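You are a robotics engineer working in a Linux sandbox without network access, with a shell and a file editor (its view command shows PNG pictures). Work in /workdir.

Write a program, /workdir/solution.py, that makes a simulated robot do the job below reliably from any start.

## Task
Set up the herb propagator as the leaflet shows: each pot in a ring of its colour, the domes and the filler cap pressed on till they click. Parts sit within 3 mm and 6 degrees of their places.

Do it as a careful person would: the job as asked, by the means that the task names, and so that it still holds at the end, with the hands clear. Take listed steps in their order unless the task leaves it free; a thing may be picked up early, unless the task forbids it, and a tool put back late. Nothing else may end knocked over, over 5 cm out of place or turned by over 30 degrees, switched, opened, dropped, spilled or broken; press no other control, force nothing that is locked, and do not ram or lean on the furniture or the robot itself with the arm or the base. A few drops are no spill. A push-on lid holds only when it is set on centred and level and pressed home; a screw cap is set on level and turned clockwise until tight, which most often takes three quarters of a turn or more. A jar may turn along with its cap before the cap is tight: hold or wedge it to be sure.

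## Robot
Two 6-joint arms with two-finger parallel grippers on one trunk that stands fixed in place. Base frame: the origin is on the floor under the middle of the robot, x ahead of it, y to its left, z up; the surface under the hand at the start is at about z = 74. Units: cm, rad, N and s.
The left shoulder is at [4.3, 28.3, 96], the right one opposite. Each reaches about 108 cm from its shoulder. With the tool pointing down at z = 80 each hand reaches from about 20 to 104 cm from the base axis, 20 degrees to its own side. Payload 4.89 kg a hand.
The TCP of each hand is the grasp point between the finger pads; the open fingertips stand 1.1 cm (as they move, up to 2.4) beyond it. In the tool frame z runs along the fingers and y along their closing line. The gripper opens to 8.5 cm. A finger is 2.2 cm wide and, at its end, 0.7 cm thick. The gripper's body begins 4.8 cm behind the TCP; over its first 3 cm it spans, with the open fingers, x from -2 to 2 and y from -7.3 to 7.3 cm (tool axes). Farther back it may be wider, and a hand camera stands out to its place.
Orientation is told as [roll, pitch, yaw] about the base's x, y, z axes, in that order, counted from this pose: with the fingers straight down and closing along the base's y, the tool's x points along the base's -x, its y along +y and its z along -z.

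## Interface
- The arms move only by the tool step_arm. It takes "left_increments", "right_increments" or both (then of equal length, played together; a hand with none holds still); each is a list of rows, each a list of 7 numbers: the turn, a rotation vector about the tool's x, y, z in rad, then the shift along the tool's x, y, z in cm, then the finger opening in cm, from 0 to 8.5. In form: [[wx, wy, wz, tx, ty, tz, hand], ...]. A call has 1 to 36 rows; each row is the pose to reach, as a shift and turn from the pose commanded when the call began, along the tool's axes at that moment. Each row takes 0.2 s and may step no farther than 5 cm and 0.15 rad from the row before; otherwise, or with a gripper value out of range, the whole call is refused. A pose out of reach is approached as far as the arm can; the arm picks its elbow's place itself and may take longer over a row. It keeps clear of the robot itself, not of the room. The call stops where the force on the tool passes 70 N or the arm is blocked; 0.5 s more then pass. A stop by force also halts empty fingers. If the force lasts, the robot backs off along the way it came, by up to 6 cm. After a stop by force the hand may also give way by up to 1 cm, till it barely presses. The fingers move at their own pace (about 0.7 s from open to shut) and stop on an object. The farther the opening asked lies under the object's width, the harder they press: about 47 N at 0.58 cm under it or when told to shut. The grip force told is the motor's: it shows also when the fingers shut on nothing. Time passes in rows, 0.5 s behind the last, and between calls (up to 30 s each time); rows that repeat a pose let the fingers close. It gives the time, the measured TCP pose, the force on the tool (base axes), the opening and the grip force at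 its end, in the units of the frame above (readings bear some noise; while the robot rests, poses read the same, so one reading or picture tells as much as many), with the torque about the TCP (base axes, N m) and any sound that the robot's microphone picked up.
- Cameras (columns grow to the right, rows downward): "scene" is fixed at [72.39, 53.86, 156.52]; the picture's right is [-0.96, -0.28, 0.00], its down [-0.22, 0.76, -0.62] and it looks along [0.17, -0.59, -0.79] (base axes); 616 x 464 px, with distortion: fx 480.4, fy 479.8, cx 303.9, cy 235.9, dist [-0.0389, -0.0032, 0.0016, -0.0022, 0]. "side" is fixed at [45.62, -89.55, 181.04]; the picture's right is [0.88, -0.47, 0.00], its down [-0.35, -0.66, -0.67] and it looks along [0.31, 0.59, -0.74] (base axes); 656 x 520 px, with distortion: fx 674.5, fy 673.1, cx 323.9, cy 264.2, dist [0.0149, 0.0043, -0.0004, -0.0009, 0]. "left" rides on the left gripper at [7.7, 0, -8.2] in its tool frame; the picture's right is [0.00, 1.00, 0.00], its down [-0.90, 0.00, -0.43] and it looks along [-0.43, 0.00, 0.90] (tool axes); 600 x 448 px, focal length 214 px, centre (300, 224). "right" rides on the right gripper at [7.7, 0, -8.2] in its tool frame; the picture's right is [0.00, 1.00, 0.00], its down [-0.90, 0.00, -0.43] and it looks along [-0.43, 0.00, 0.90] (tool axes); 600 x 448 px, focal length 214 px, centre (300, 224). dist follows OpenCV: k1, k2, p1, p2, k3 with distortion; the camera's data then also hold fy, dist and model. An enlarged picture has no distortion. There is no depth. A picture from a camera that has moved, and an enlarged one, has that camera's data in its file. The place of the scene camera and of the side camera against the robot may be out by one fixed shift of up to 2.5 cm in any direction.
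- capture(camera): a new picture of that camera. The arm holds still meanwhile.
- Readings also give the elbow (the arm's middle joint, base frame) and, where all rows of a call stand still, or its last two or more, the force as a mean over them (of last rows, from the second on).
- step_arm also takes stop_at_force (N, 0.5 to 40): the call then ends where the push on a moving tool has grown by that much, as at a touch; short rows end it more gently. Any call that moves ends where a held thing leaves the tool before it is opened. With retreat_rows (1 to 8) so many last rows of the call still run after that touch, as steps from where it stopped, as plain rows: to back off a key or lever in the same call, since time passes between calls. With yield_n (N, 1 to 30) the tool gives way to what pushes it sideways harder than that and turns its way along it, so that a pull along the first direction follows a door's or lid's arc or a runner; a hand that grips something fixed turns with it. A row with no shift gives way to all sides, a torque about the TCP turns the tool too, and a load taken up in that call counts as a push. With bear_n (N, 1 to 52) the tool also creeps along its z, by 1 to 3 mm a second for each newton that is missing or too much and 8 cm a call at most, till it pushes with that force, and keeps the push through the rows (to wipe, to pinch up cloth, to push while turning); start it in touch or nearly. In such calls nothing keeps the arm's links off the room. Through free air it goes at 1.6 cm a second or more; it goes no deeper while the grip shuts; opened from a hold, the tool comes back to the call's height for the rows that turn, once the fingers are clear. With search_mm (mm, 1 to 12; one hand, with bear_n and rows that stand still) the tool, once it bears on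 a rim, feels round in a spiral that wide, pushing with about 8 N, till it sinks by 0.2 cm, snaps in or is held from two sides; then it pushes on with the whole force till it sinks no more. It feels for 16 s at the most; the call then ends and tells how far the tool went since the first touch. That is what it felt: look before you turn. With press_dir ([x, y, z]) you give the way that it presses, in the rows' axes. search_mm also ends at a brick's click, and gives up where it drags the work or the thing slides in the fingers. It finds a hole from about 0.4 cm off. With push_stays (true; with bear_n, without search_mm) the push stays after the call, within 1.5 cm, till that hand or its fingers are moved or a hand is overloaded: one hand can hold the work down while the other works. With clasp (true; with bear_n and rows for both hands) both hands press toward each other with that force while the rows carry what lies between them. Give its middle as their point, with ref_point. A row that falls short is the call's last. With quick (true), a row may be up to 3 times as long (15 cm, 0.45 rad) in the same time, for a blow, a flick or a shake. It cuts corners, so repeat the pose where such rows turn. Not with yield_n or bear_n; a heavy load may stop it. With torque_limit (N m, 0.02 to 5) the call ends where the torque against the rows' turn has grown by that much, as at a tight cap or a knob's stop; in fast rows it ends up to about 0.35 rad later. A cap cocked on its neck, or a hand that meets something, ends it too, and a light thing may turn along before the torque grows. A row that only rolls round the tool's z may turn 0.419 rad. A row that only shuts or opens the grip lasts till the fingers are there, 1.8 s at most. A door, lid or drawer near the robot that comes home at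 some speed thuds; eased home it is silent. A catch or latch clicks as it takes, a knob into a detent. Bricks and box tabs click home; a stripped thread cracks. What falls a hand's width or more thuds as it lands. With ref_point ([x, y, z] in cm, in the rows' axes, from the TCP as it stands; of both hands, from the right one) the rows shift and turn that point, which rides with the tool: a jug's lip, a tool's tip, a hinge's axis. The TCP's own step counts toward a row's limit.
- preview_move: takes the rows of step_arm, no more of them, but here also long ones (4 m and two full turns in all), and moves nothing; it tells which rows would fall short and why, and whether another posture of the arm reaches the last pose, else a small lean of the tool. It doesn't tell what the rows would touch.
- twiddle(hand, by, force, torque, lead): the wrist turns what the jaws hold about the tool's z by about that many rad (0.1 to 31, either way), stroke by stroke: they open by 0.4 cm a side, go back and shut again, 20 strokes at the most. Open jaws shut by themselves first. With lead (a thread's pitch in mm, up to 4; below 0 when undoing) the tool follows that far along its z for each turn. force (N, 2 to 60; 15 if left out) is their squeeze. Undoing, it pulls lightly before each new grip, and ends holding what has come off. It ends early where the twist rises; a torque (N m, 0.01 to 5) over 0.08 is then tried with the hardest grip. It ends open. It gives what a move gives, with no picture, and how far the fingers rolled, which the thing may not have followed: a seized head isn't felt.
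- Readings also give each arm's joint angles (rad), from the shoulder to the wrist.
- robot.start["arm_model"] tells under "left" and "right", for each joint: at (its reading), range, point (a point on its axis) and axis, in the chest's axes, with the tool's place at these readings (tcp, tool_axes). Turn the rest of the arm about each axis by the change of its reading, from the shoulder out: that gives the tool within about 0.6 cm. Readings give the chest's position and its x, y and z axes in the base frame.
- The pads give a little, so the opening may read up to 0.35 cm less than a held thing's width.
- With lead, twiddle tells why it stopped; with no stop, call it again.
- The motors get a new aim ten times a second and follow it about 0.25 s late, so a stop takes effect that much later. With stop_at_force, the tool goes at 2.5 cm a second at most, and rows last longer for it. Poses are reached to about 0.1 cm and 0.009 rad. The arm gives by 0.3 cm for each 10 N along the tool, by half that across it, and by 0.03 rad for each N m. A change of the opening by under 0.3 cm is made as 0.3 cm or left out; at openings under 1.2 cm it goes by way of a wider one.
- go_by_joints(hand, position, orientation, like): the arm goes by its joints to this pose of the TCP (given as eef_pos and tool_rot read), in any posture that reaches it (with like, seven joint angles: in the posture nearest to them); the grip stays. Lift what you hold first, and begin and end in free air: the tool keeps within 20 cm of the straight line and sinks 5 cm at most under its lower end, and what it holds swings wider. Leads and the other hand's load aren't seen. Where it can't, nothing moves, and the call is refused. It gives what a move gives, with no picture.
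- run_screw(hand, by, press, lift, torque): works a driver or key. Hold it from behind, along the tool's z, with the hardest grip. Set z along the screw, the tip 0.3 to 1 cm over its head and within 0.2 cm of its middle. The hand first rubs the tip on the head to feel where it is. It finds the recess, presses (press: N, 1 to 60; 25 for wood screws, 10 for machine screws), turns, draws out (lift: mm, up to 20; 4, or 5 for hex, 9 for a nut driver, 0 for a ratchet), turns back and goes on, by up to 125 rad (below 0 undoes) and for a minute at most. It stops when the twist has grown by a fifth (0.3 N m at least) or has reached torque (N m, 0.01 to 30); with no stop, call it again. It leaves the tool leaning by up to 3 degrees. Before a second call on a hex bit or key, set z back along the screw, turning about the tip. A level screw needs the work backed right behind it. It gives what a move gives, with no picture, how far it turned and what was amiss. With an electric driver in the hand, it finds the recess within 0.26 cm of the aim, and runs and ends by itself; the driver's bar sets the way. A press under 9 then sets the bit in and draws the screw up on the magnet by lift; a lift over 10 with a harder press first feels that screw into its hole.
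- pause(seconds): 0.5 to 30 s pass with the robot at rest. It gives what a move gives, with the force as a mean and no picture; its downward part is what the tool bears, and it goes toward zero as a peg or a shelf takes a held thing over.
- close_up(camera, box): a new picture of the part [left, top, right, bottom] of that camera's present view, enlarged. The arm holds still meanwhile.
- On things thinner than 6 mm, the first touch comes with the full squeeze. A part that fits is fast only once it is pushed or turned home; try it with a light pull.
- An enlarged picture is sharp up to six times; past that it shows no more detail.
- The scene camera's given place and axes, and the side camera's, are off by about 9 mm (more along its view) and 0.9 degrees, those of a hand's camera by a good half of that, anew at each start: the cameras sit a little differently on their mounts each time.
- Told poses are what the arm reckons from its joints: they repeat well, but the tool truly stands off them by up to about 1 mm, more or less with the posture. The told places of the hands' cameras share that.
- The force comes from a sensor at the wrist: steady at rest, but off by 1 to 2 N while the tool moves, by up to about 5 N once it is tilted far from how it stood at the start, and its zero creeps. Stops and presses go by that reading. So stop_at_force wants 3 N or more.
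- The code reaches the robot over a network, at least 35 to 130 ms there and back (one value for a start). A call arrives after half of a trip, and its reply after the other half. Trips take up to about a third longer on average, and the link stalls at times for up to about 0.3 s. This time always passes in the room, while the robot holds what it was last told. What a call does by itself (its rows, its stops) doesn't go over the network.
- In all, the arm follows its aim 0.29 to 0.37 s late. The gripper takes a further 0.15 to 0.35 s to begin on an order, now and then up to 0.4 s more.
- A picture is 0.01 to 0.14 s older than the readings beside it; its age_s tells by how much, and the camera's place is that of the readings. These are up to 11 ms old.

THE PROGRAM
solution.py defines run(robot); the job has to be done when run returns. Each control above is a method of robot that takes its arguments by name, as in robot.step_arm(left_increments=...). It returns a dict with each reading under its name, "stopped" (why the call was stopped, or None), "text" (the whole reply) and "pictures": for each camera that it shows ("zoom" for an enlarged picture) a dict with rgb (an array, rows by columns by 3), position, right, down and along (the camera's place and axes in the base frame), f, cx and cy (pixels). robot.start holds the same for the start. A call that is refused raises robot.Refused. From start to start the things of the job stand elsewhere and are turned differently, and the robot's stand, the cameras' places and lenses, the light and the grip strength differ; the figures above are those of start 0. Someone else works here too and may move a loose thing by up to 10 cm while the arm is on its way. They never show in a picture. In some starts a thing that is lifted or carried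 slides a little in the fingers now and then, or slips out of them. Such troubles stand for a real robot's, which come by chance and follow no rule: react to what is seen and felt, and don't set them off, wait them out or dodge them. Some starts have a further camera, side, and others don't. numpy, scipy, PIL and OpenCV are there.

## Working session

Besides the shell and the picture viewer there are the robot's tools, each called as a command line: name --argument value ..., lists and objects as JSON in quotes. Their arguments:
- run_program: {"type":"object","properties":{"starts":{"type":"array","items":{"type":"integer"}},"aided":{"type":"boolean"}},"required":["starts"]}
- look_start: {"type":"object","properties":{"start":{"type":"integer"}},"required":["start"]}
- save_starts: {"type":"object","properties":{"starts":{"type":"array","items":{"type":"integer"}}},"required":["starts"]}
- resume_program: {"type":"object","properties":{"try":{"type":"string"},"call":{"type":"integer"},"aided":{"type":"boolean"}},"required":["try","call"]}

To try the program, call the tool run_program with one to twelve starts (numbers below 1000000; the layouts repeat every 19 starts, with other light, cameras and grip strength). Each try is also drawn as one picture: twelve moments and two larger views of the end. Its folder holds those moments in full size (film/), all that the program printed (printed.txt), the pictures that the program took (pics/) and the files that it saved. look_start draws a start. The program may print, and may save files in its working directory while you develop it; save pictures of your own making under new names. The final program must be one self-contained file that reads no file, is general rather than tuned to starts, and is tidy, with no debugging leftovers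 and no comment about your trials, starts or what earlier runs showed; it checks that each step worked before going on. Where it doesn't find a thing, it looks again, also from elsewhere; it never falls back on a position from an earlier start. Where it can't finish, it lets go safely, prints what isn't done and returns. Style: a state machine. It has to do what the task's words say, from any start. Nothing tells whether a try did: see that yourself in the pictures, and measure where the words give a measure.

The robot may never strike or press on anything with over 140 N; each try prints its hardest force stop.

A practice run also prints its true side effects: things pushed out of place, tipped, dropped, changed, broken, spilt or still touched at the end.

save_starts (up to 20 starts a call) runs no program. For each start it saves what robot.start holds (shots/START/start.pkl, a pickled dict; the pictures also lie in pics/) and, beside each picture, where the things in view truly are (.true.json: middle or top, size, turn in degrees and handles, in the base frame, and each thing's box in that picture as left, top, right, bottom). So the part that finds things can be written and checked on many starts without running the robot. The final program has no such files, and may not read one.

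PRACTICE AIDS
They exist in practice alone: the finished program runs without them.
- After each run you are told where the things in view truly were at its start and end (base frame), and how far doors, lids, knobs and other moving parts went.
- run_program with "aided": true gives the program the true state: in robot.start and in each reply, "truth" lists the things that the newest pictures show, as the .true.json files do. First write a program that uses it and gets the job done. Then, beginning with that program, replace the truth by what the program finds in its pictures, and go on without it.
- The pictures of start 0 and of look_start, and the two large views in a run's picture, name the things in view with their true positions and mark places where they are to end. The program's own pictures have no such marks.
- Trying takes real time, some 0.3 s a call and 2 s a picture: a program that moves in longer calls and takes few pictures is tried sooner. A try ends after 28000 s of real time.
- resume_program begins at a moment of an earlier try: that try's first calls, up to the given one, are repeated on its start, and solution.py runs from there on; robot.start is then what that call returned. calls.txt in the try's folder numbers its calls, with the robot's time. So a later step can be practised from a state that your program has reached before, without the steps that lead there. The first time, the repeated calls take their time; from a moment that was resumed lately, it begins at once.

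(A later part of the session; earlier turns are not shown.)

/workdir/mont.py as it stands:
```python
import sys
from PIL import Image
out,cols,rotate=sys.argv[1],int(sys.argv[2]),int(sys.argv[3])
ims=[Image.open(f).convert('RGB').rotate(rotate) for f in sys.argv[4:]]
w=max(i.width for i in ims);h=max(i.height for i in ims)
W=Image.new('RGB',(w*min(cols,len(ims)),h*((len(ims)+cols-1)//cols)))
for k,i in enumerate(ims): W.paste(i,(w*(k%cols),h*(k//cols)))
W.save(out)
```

View /workdir/v/a.png

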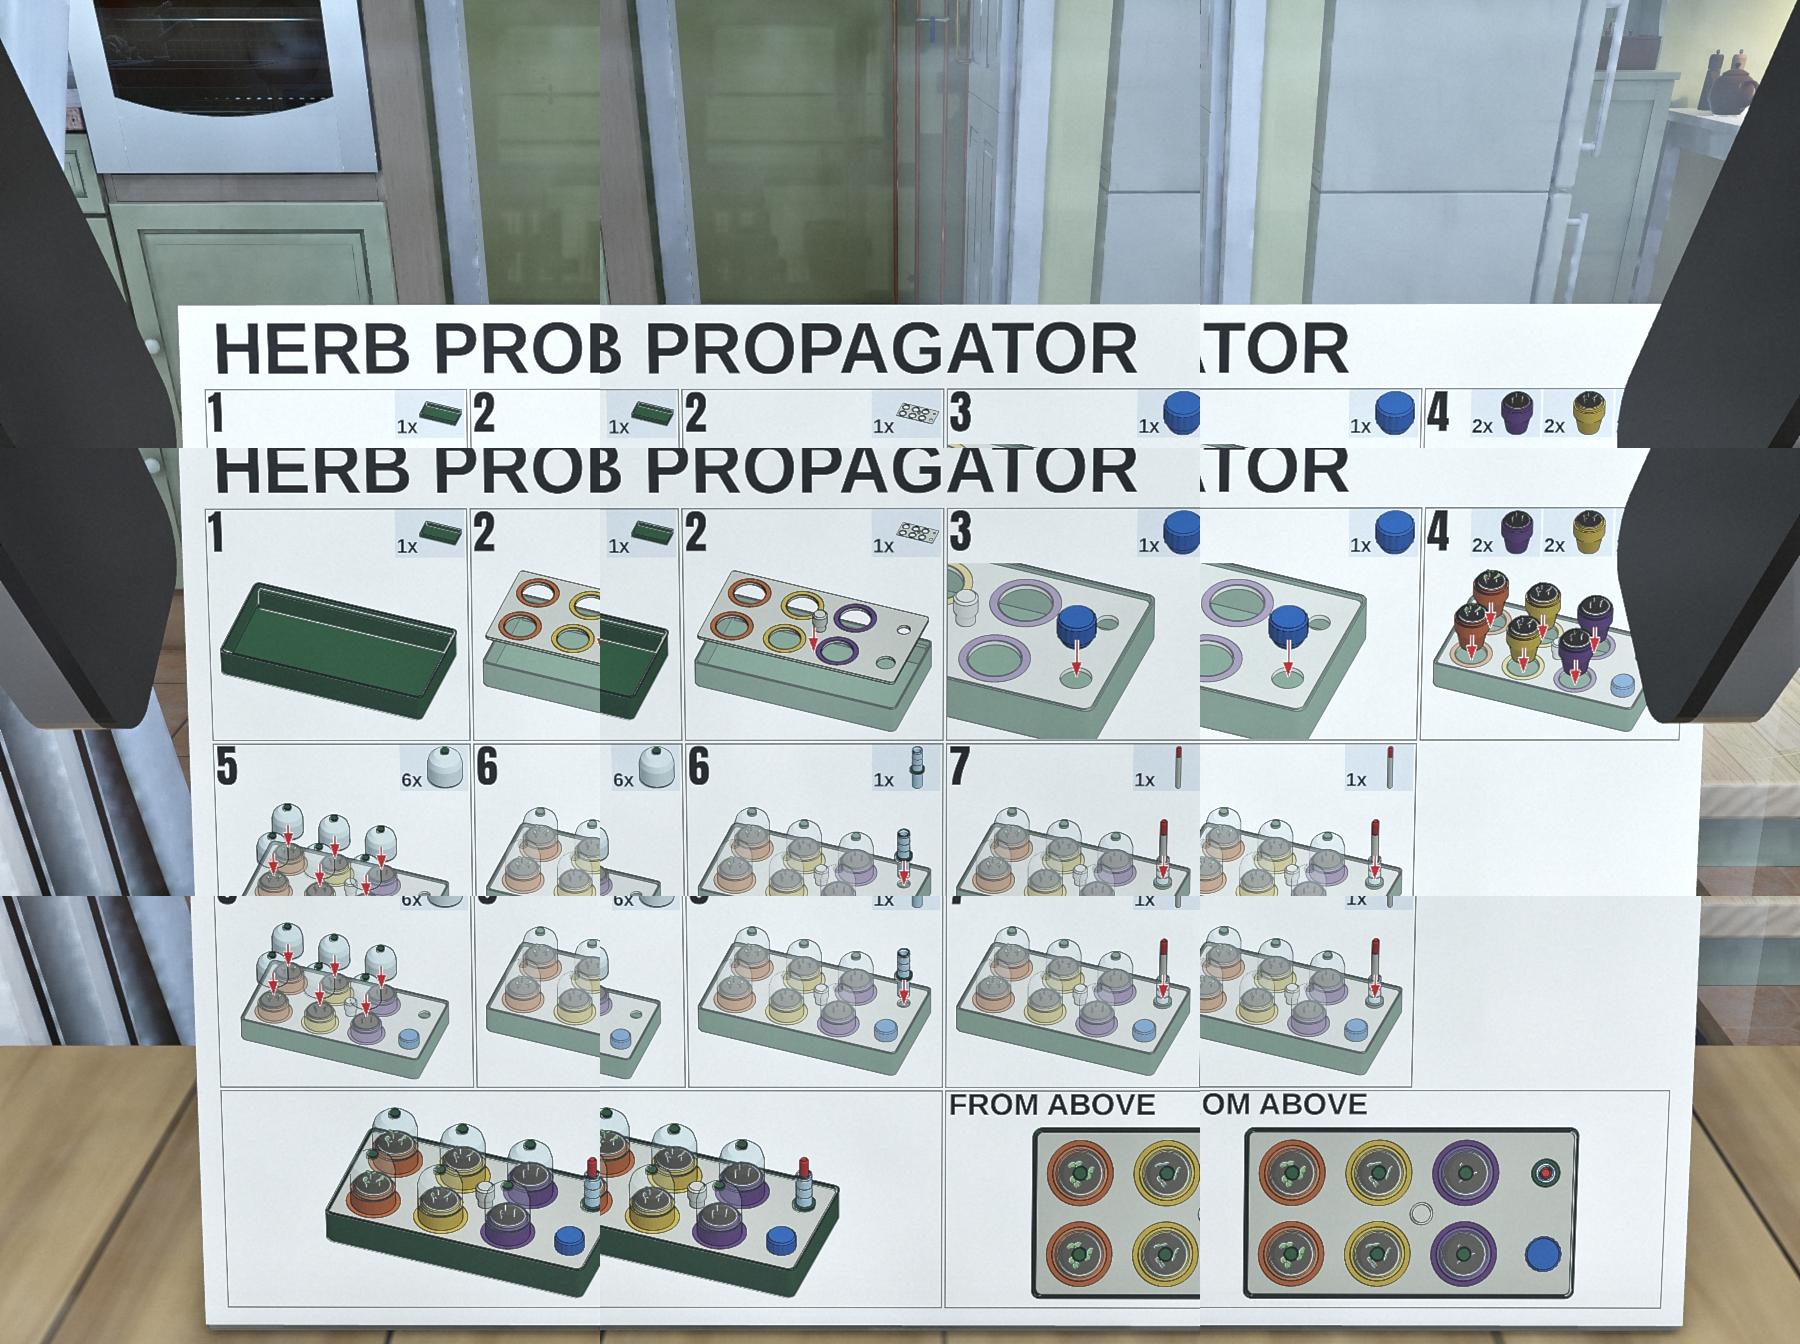

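View /workdir/v/b.png

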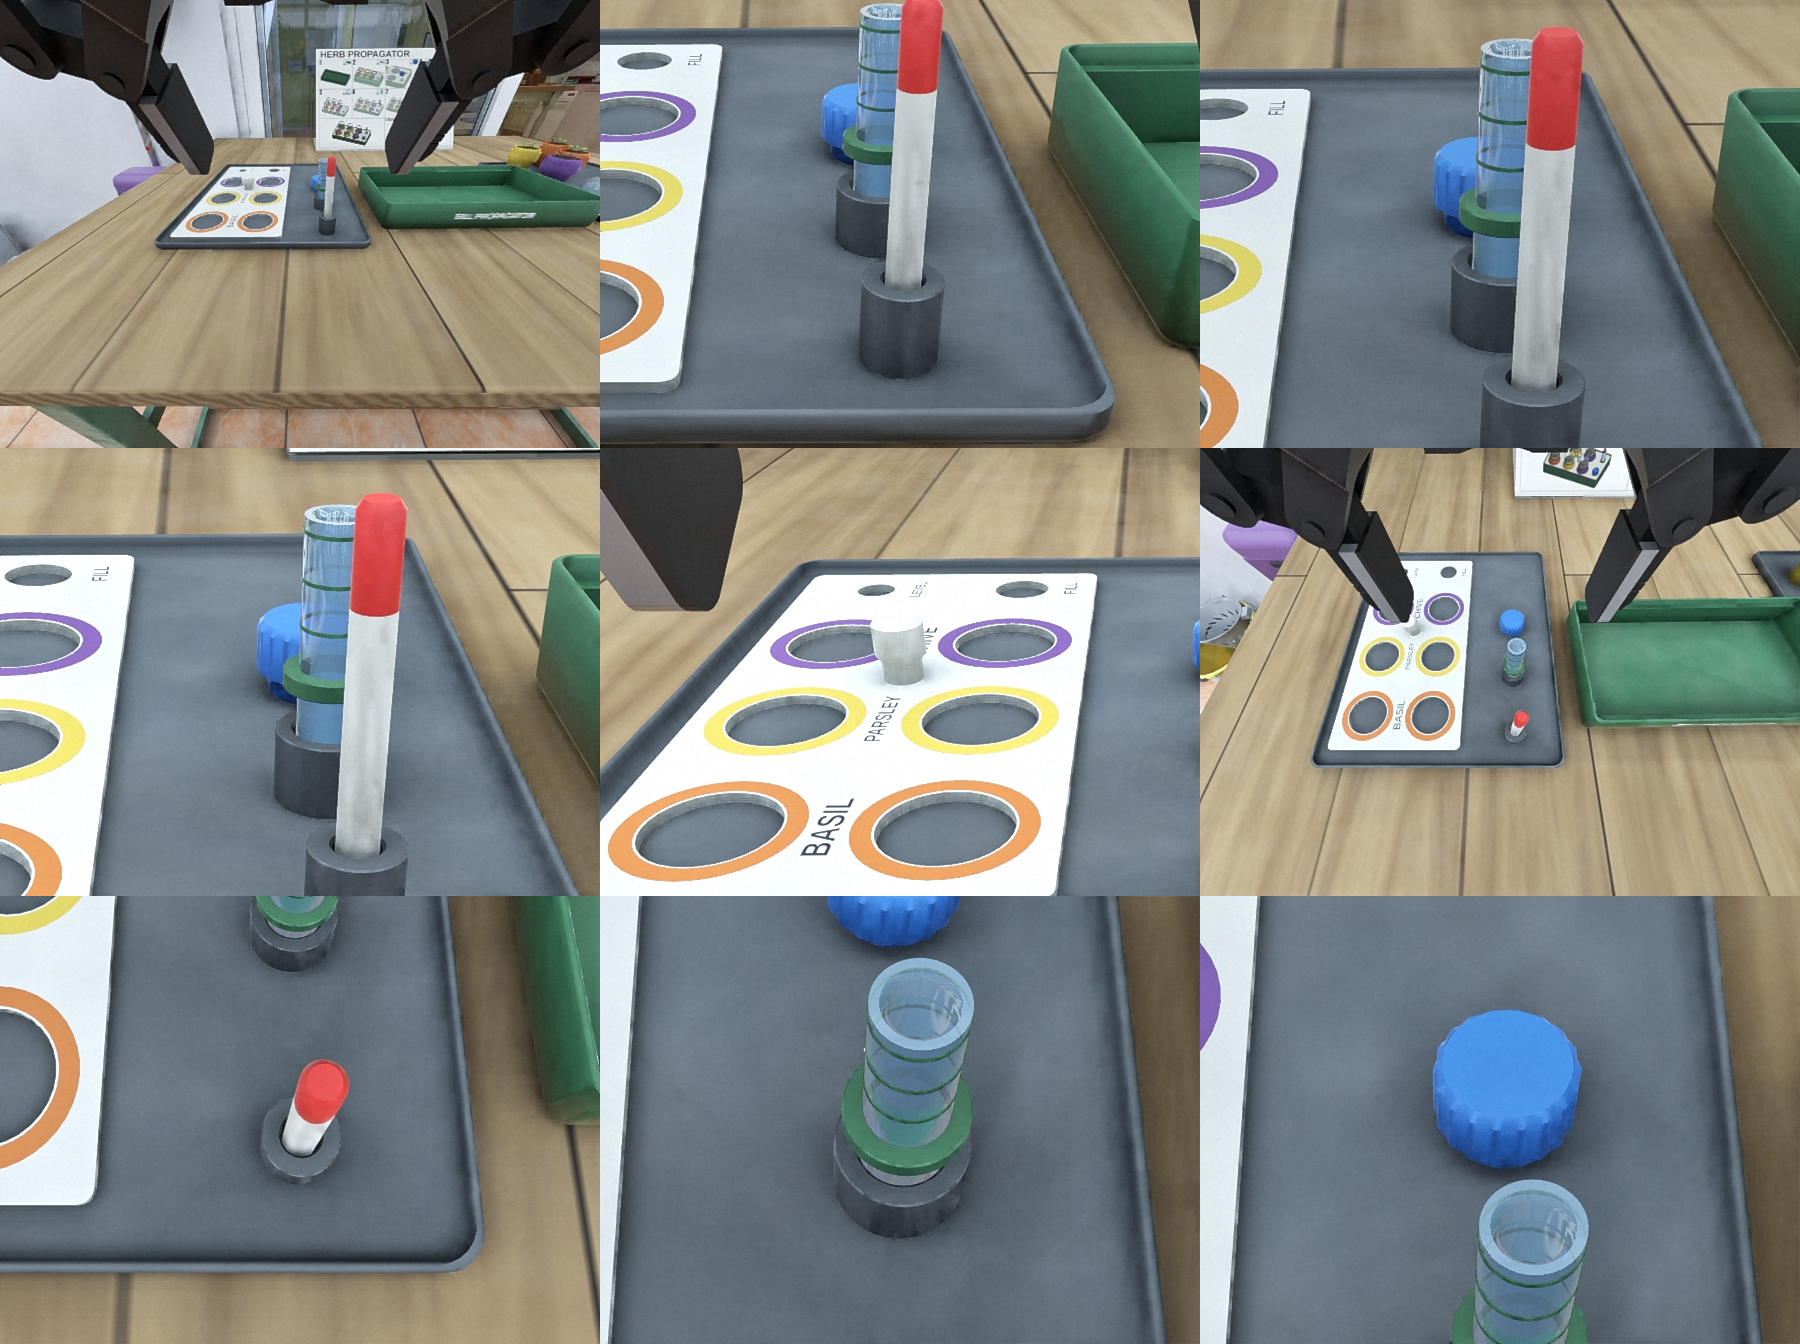

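View /workdir/v/d.png

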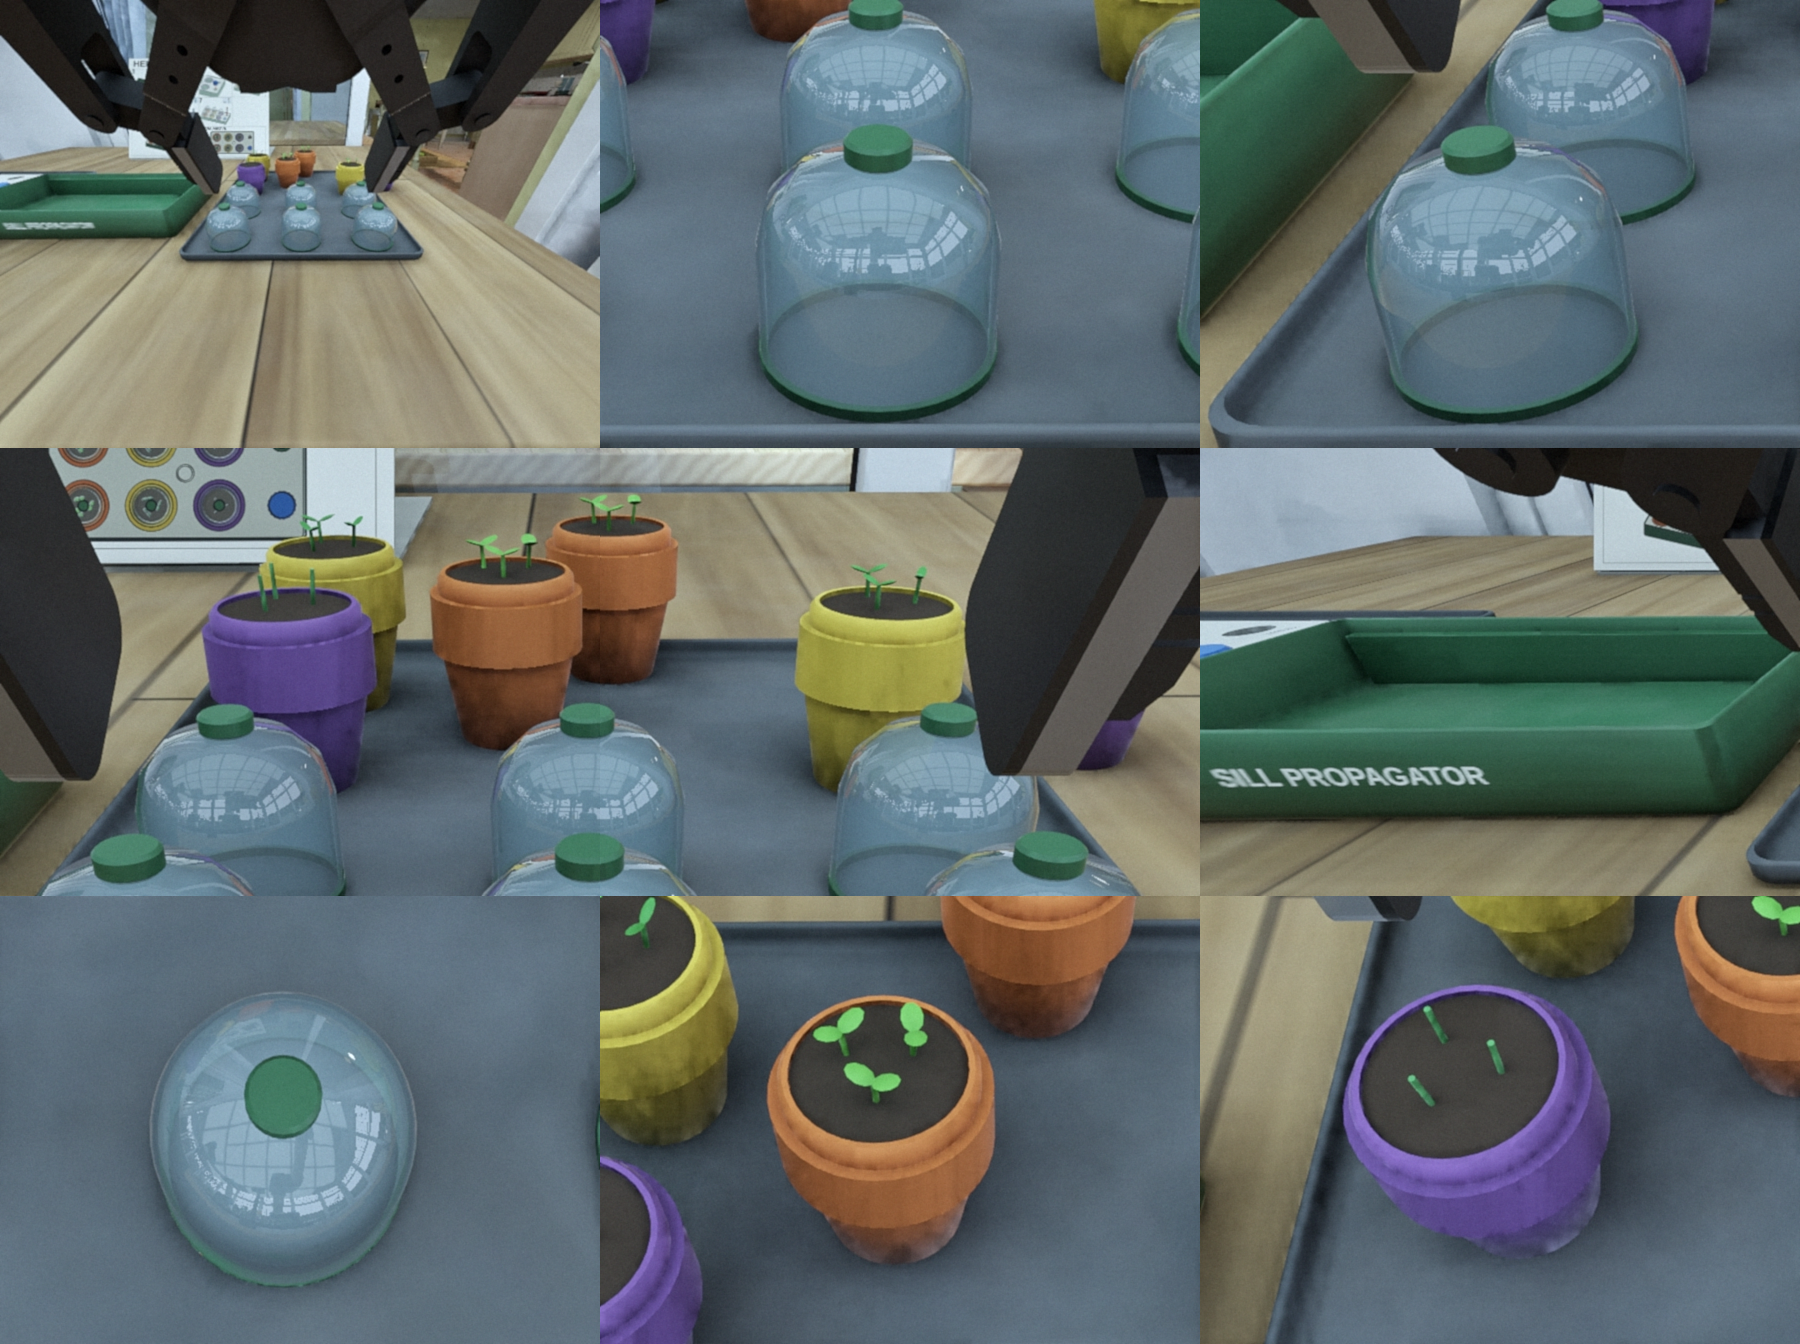

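View /workdir/v/e.png

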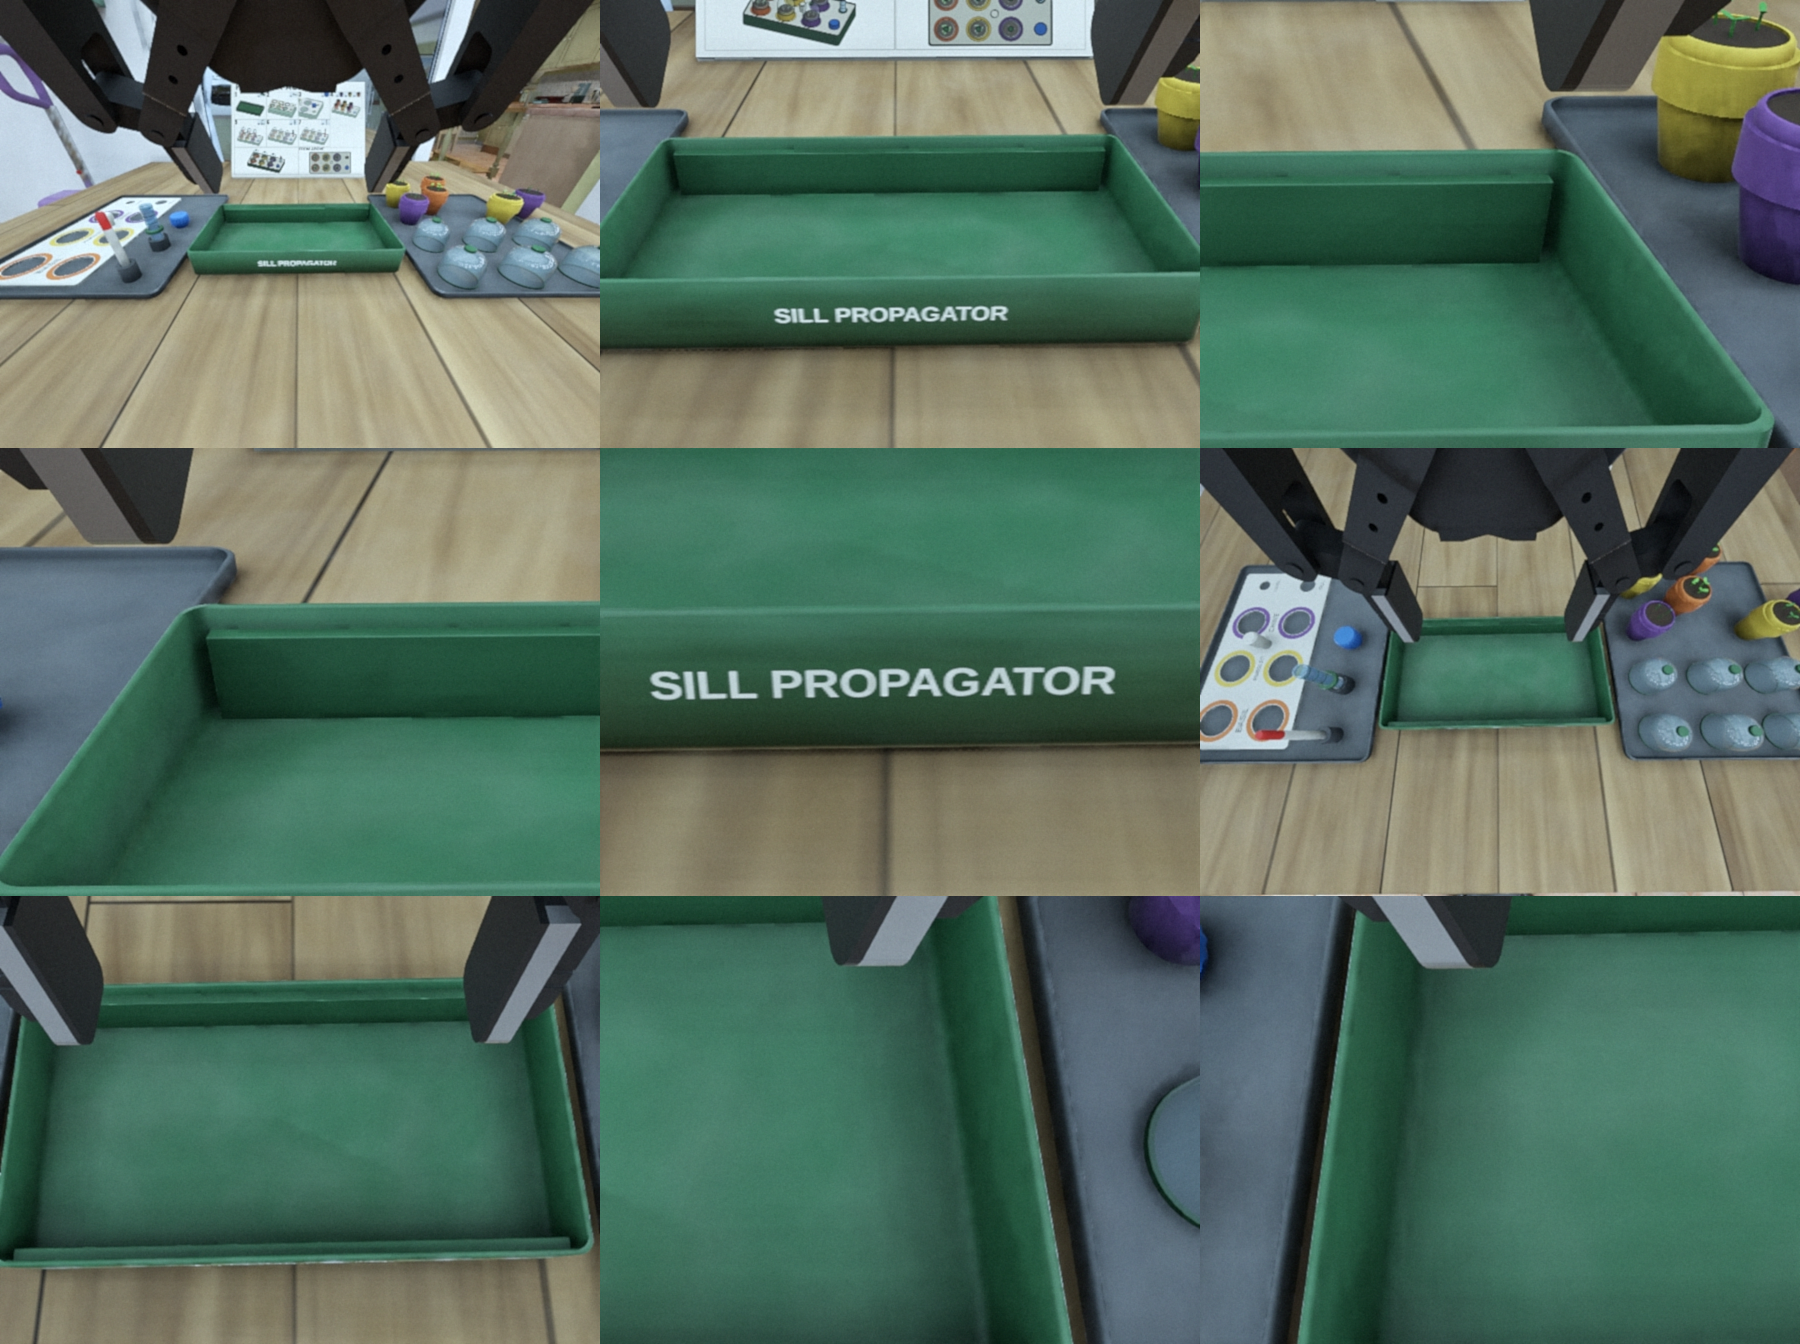

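View /workdir/v/c.png

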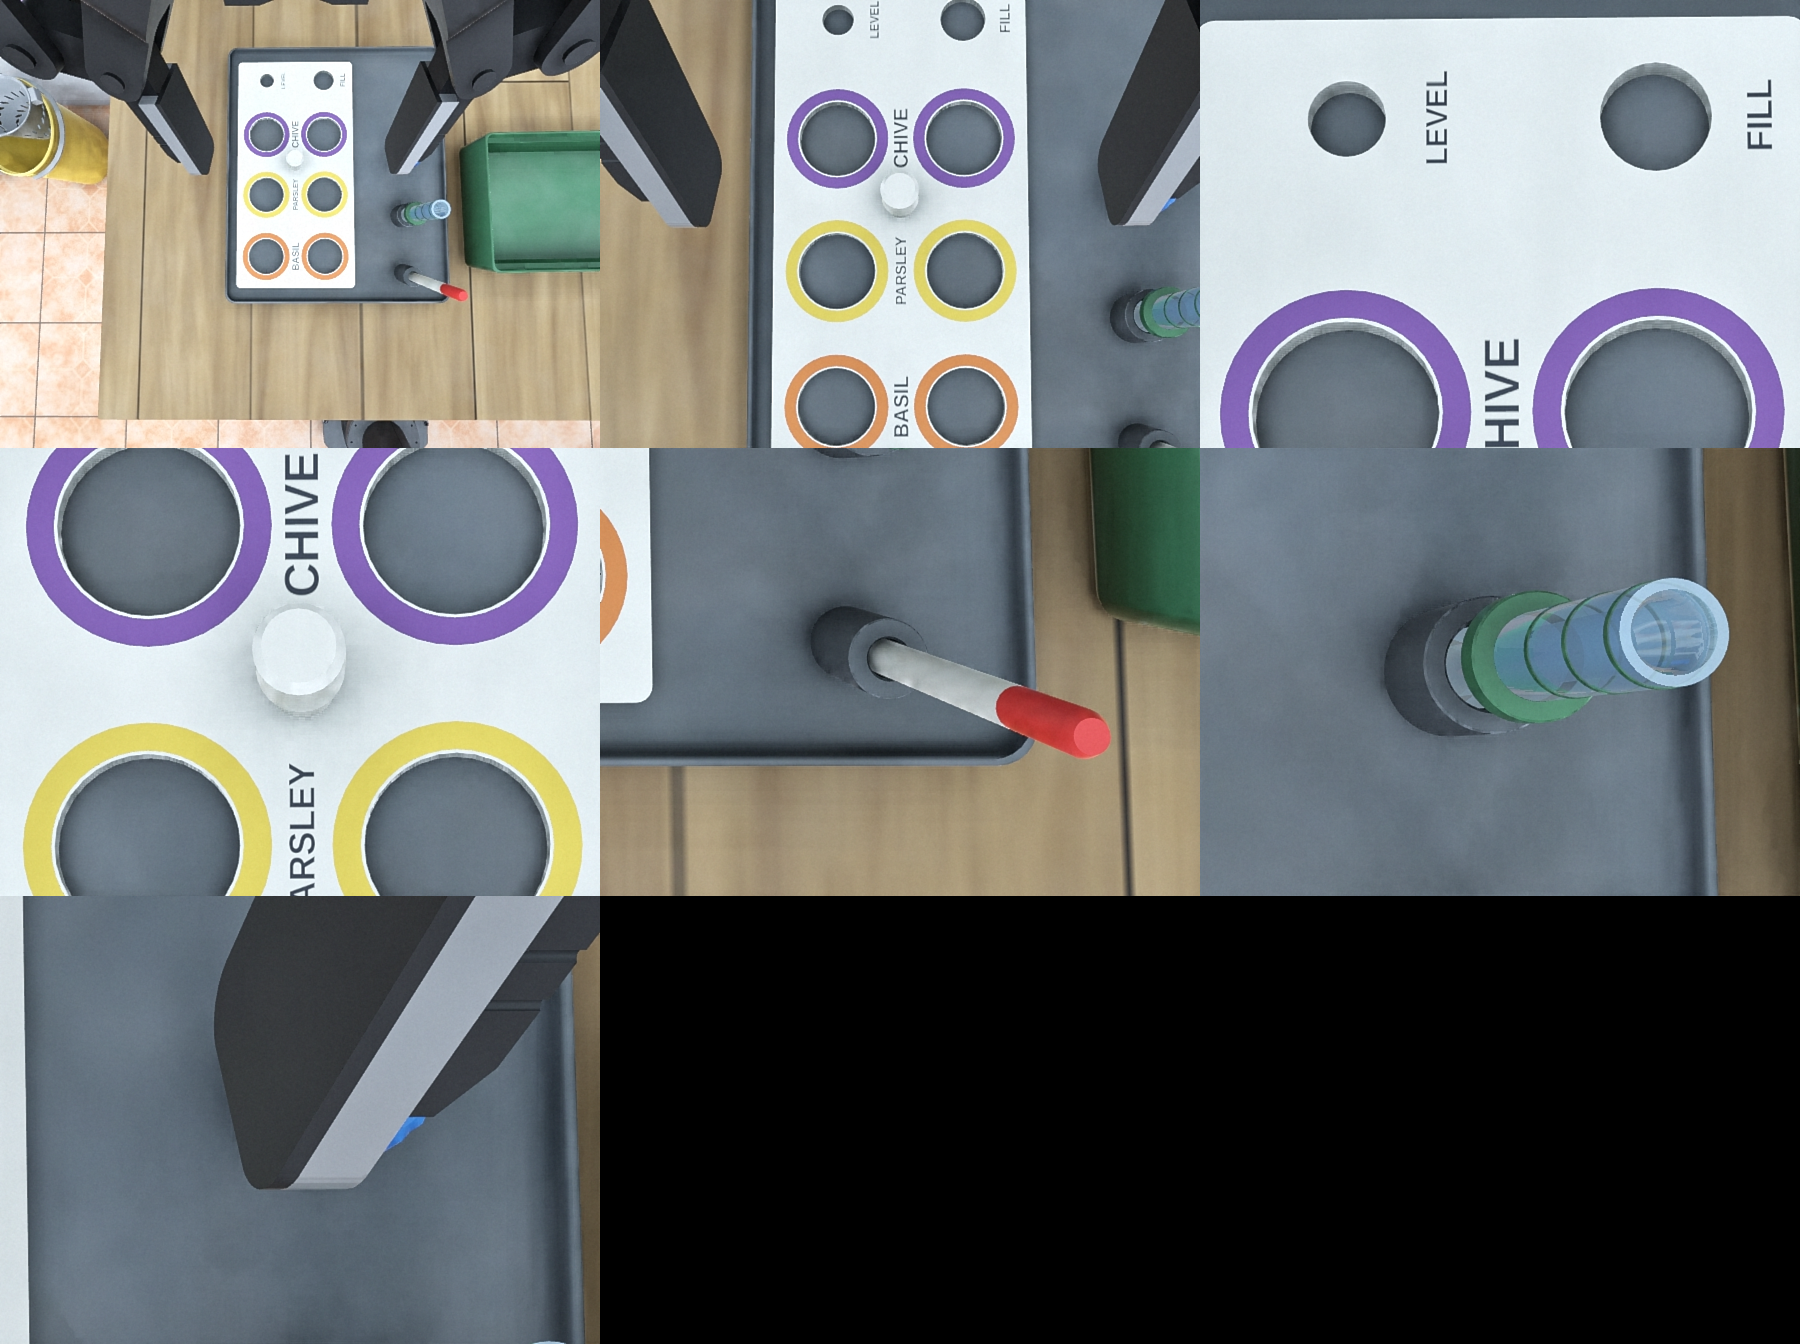

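```bash
cd /workdir
python3 - <<'E'
import json,glob,numpy as np
for i in range(19):
    seen={}
    for f in glob.glob(f'shots/{i}/pics/*.true.json'):
        for t in json.load(open(f))['things']: seen[(t['name'],tuple(t['centre']))]=t
    P=np.array([k[1][:2] for k in seen if 'pot' in k[0] and 'deck' not in k[0]])
    A=np.array([k[1][:2] for k in seen if ('pot' in k[0] and 'deck' not in k[0]) or 'dome' in k[0]])
    d=np.linalg.norm(A[:,None]-A[None],axis=2)+np.eye(len(A))*99
    print(i,np.round(np.sort(np.linalg.norm(P-[6,-42],axis=1)),1),round(d.min(),1))
E
cat > core.py <<'E'
import numpy as np, cv2, pickle, time
from scipy.spatial.transform import Rotation as Rot
R0=np.diag([-1.,1,-1])
def rot(rpy): return Rot.from_euler('xyz',rpy).as_matrix()@R0
def wrap(a): return (a+np.pi)%(2*np.pi)-np.pi
def ik(side,P,R):
    s=1 if side=='left' else -1
    B=np.array([6,42*s,96.]); a=R[:,2]; W=P-24.2*a-B
    phi=np.arctan2(W[1],W[0])+s*np.arcsin(13.4/np.hypot(W[0],W[1]))
    u=np.array([np.cos(phi),np.sin(phi),0]); n=np.array([-u[1],u[0],0])
    d=np.cross(a,n); d/=np.linalg.norm(d); W1=W-10*d
    reach=np.hypot(W1@u,W1[2])
    q7=np.arctan2(d@R[:,1],-d@R[:,0])
    return reach,q7,phi,W1+B
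class A:
    def __init__(s,robot):
        s.r=robot; s.o=robot.start; s.g={'left':8.5,'right':8.5}; s.log=[]
    def pose(s,h):
        p=np.array(s.o[h+'_eef_pos'],float); e=np.array(s.o[h+'_tool_rot'],float)
        phi=ik(h,p,rot(e))[2]; e[2]=phi+wrap(e[2]-phi); return p,e
    def go(s,h,p=None,e=None,g=None,step=4,rep=0,say=True,d=None,**kw):
        p0,e0=s.pose(h); p=p0 if p is None else np.array(p,float); e=e0 if e is None else np.array(e,float)
        if d is not None: p=p+d
        g=s.g[h] if g is None else g
        n=int(max(1,np.ceil(np.linalg.norm(p-p0)/step),np.ceil(np.linalg.norm(e-e0)/.13)))
        Ra=rot(e0); rows=[]; m=0
        if n+rep>36:
            s.go(h,(p+p0)/2,(e+e0)/2,g,step,0,say,**kw); return s.go(h,p,e,g,step,rep,say,**kw)
        for i in list(range(1,n+1))+[n]*rep:
            q=p0+(p-p0)*i/n; R=rot(e0+(e-e0)*i/n); m=max(m,ik(h,q,R)[0])
            rows.append([*Rot.from_matrix(Ra.T@R).as_rotvec(),*(Ra.T@(q-p0)),g])
        o=s.r.step_arm(**{h+'_increments':np.array(rows).tolist()},**kw); s.g[h]=g; s.o=o
        p1,e1=s.pose(h)
        extra=[l for l in o['text'].split('\n') if not l.startswith(('left_','right_','chest','time','left joints','right joints'))]
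        if say: print(h[0],p1.round(2),e1.round(3),'err',(p1-p).round(2),(e1-e).round(3),'reach %.1f'%m,'F',o[h+'_ft_force'],'gap',o[h+'_finger_gap'],o[h+'_grip_force'],o['stopped'] or '',extra or '')
        return o
    def keep(s,name,pic,o):
        d=dict(pic); d['read']={k:v for k,v in o.items() if k not in('pictures','text')}
        pickle.dump(d,open(name+'.pkl','wb'))
    def shot(s,h,name):
        o=s.r.capture(camera=h); s.keep(name,o['pictures'][h],{**s.o,**o}); s.pic=o['pictures'][h]
    def zoom(s,h,name,P,r):
        p,e=s.pose(h); R=rot(e); c=p+R@[7.7,0,-8.2]; d=R.T@(np.array(P)-c)
        z=d@[-.4287,0,.9034]; uv=np.array([300+214.4*d[1]/z,224+214.4*(d@[-.9034,0,-.4287])/z])
        w=min(300,max(50,r*214.4/z)); hh=w*448/600
        u=np.clip(uv[0],w,600-w); v=np.clip(uv[1],hh,448-hh)
        o=s.r.close_up(camera=h,box=[int(round(x)) for x in(u-w,v-hh,u+w,v+hh)]); s.keep(name,o['pictures']['zoom'],{**s.o,**o})
E
python3 - <<'E'
exec(open('/workdir/core.py').read())
print(ik('left',np.array([59.3,21.71,102.35]),rot([0,0,0])), ik('right',np.array([65.65,-43.51,100.92]),rot([0,0,0])))
print(ik('left',np.array([92.7,-1.53,107.64]),rot([-.005,-.51,.004])),ik('right',np.array([81.99,-3.08,94.92]),rot([0,.16,0])), ik('left',np.array([84.86,31.84,91.9]),rot([0,.396,0])))
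for t in (0,10,20,30,35,40,45,50,55):
  for dl in (0,.35,-.35):
    x=80
    while ik('right',np.array([x,-42,78.5]),rot([0,np.radians(t),np.pi+dl]))[0]<81.6: x+=.1
    r=ik('right',np.array([x,-42,78.5]),rot([0,np.radians(t),np.pi+dl])); print(t,dl,round(x-6,1),round(r[1],2),r[3].round(1),end=' | ')
  print()
E
```

```text
0 [ 80.1  86.2  89.7  93.5 100.3 104.5] 7.1
1 [ 78.9  85.7  88.2  94.5  96.4 101.8] 7.4
2 [ 88.2  89.5  96.8  97.5 105.6 105.7] 7.6
3 [ 84.3  85.7  87.  102.2 102.6 105.8] 7.1
4 [ 80.8  84.9  85.9  94.3 105.  105.1] 7.3
5 [ 84.9  87.   90.4  92.9 100.7 106. ] 7.4
6 [85.3 87.  88.8 90.1 94.5 96.6] 7.0
7 [ 86.8  87.   92.4  94.5 101.1 103.9] 7.6
8 [ 84.5  85.7  85.8  92.4  95.  104.8] 6.9
9 [ 79.   86.1  88.2  93.5  96.7 107.3] 7.6
10 [ 84.2  86.3  92.3  92.8  96.2 104.2] 6.6
11 [ 80.1  90.4  90.5  93.7 105.6 106.3] 7.6
12 [ 85.2  89.   95.  101.5 104.9 106.2] 7.6
13 [ 84.6  84.7  85.7  93.   94.6 103. ] 7.0
14 [ 85.9  86.1  87.9  94.9 101.6 103.8] 7.5
15 [ 85.4  88.1  90.5  95.5 105.2 106. ] 7.6
16 [ 79.8  85.3  85.7  87.   95.3 103.6] 7.0
17 [ 88.1  88.3  91.7 104.7 105.4 105.4] 7.6
18 [ 86.3  86.4  88.1  94.2  94.6 105.9] 7.3
(np.float64(54.750535452581936), np.float64(-0.12656118151746865), np.float64(-0.12656118151746865), array([ 49.37998182,  22.97223581, 126.55      ])) (np.float64(56.266479622644724), np.float64(-0.25181253089890054), np.float64(-0.25181253089890054), array([ 55.96537597, -41.01840264, 125.12      ]))
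(np.float64(81.67224327060406), np.float64(-0.33008731049956025), np.float64(-0.3704158547808291), array([ 72.62459583,   1.7519401 , 124.12778386])) (np.float64(81.63704662441215), np.float64(0.29848320298814235), np.float64(0.3021155731312265), array([ 76.40974379,  -6.02070816, 120.3336376 ])) (np.float64(81.57933364490245), np.float64(0.033975896161211216), np.float64(0.03682332089912625), array([ 84.9739017 ,  31.5003064 , 118.08227711]))
0 0 92.4 3.0 [ 88.5 -40.5 102.7] | 0 0.35 92.4 2.65 [ 88.5 -40.5 102.7] | 0 -0.35 92.4 -2.94 [ 88.5 -40.5 102.7] | 
10 0 96.6 3.0 [ 88.7 -40.6 100.6] | 10 0.35 96.3 2.64 [ 88.6 -41.9 100.8] | 10 -0.35 96.3 -2.92 [ 88.6 -39.3 100.6] | 
20 0 100.3 3.0 [ 88.7 -40.6  97.9] | 20 0.35 99.9 2.64 [ 88.7 -43.2  98.2] | 20 -0.35 99.8 -2.92 [ 88.7 -38.1  97.9] | 
30 0 103.4 3.01 [ 88.7 -40.7  94.5] | 30 0.35 102.9 2.66 [ 88.7 -44.4  95. ] | 30 -0.35 102.6 -2.93 [ 88.6 -37.   94.6] | 
35 0 104.7 3.02 [ 88.7 -40.8  92.6] | 35 0.35 104.1 2.68 [ 88.6 -45.1  93.2] | 35 -0.35 103.8 -2.93 [ 88.5 -36.5  92.7] | 
40 0 105.7 3.03 [ 88.5 -40.9  90.7] | 40 0.35 105.1 2.7 [ 88.5 -45.7  91.2] | 40 -0.35 104.7 -2.94 [ 88.4 -36.   90.7] | 
45 0 106.5 3.03 [ 88.4 -40.9  88.6] | 45 0.35 105.9 2.72 [ 88.4 -46.2  89.2] | 45 -0.35 105.4 -2.95 [ 88.2 -35.5  88.7] | 
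50 0 107.1 3.04 [ 88.2 -41.   86.4] | 50 0.35 106.4 2.75 [ 88.1 -46.8  87. ] | 50 -0.35 105.9 -2.97 [ 87.9 -35.1  86.5] | 
55 0 107.4 3.05 [ 87.9 -41.1  84.2] | 55 0.35 106.7 2.78 [ 87.8 -47.3  84.7] | 55 -0.35 106.1 -2.98 [ 87.6 -34.8  84.3] | 
```

```bash
cd /workdir; cat core.py > solution.py; cat >> solution.py <<'E'
def view(a,h,name,T,dist,yaw,pitch,zooms):
    R=rot([0,pitch,yaw]); al=R@[-.4287,0,.9034]; dn=R@[-.9034,0,-.4287]
    d=al-0.25*dn; d/=np.linalg.norm(d)
    p=np.array(T)-dist*d-R@[7.7,0,-8.2]
    a.go(h,p,[0,pitch,yaw]); a.shot(h,name)
    for i,(P,r) in enumerate(zooms): a.zoom(h,f'{name}z{i}',P,r)
def run(robot):
    a=A(robot); t=time.time()
    a.go('right',[55,-50,105])
    D=[86,32.5,74.8]
    small=[([76,19.3,80],7),([83,19.3,78],5.5),([90,19.3,75.6],3)]
    for i,(yaw,pitch,dist) in enumerate([(0,0,26),(1.57,0.2,28),(2.8,.3,28),(0,0,36),(-1.57,.1,28),(-2.8,.4,26)]):
        view(a,'left',f'c{i}',D,dist,yaw,pitch,[(D,18)]+(small if i in(1,2,4) else []))
    for d in ([.05,0,0],[0,.05,0],[0,0,.05],[-.1,0,0],[0,-.2,0],[0,0,0],[0,0,0]): a.go('left',d=np.array(d))
    e=[0,.3,-1.7]; R=rot(e); G=np.array([88.5,32.5,76.4]); p=G-1.4*R[:,2]
    a.go('left',p+[0,0,5],e,4.0); a.shot('left','k0'); a.zoom('left','k0z',G,4)
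    a.go('left',p,e,stop_at_force=8); a.go('left',p,e); a.go('left',p,e,0); a.shot('left','k1')
    a.go('left',p+[0,0,12],e); a.shot('left','k2')
    e=[0,.3,-1.7-np.pi/2]; R=rot(e); G=np.array([85,-3,79.3]); p=G-1.4*R[:,2]
    a.go('left',p+[0,0,9],e); a.shot('left','k3')
    a.go('left',p+[0,0,2],e); a.go('left',p+[0,0,2],e); a.shot('left','k4')
    o=a.go('left',p+[0,0,-1],e,stop_at_force=6,step=.3); a.shot('left','k5')
    a.go('left',g=4); o=a.go('left',d=np.array([0,0,10]));  a.shot('left','k6')
    print([t for t in a.r.capture(camera='scene')['truth'] if 'deck' in t['name'] or 'trough' in t['name']])
    a.go('left',[60,45,105],[0,0,-1])
    D=[85,-1,77.7]
    for i,(yaw,pitch,dist) in enumerate([(0,-.1,26),(1.57,0.2,28),(3.0,.5,26),(0,0,36),(-1.57,.1,28),(-2.4,.5,26)]):
        view(a,'right',f'r{i}',D,dist,yaw,pitch,[(D,18)])
    T=robot.start['truth']; pots=[t['centre'] for t in T if t['name'].endswith('pot')]; pots.sort()
    print(pots)
    for i,(yaw,pitch,dist) in enumerate([(-2.6,.5,22),(-1.57,-.2,24),(0,-.3,26),(1.57,-.2,24),(2.8,.1,24)]):
        view(a,'right',f's{i}',[86,-30,77],dist,yaw,pitch,[(pots[0],4),(pots[1],4),([83.7,-24.9,76.8],4)])
    print(time.time()-t)
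E
```

```text
(no output)
```

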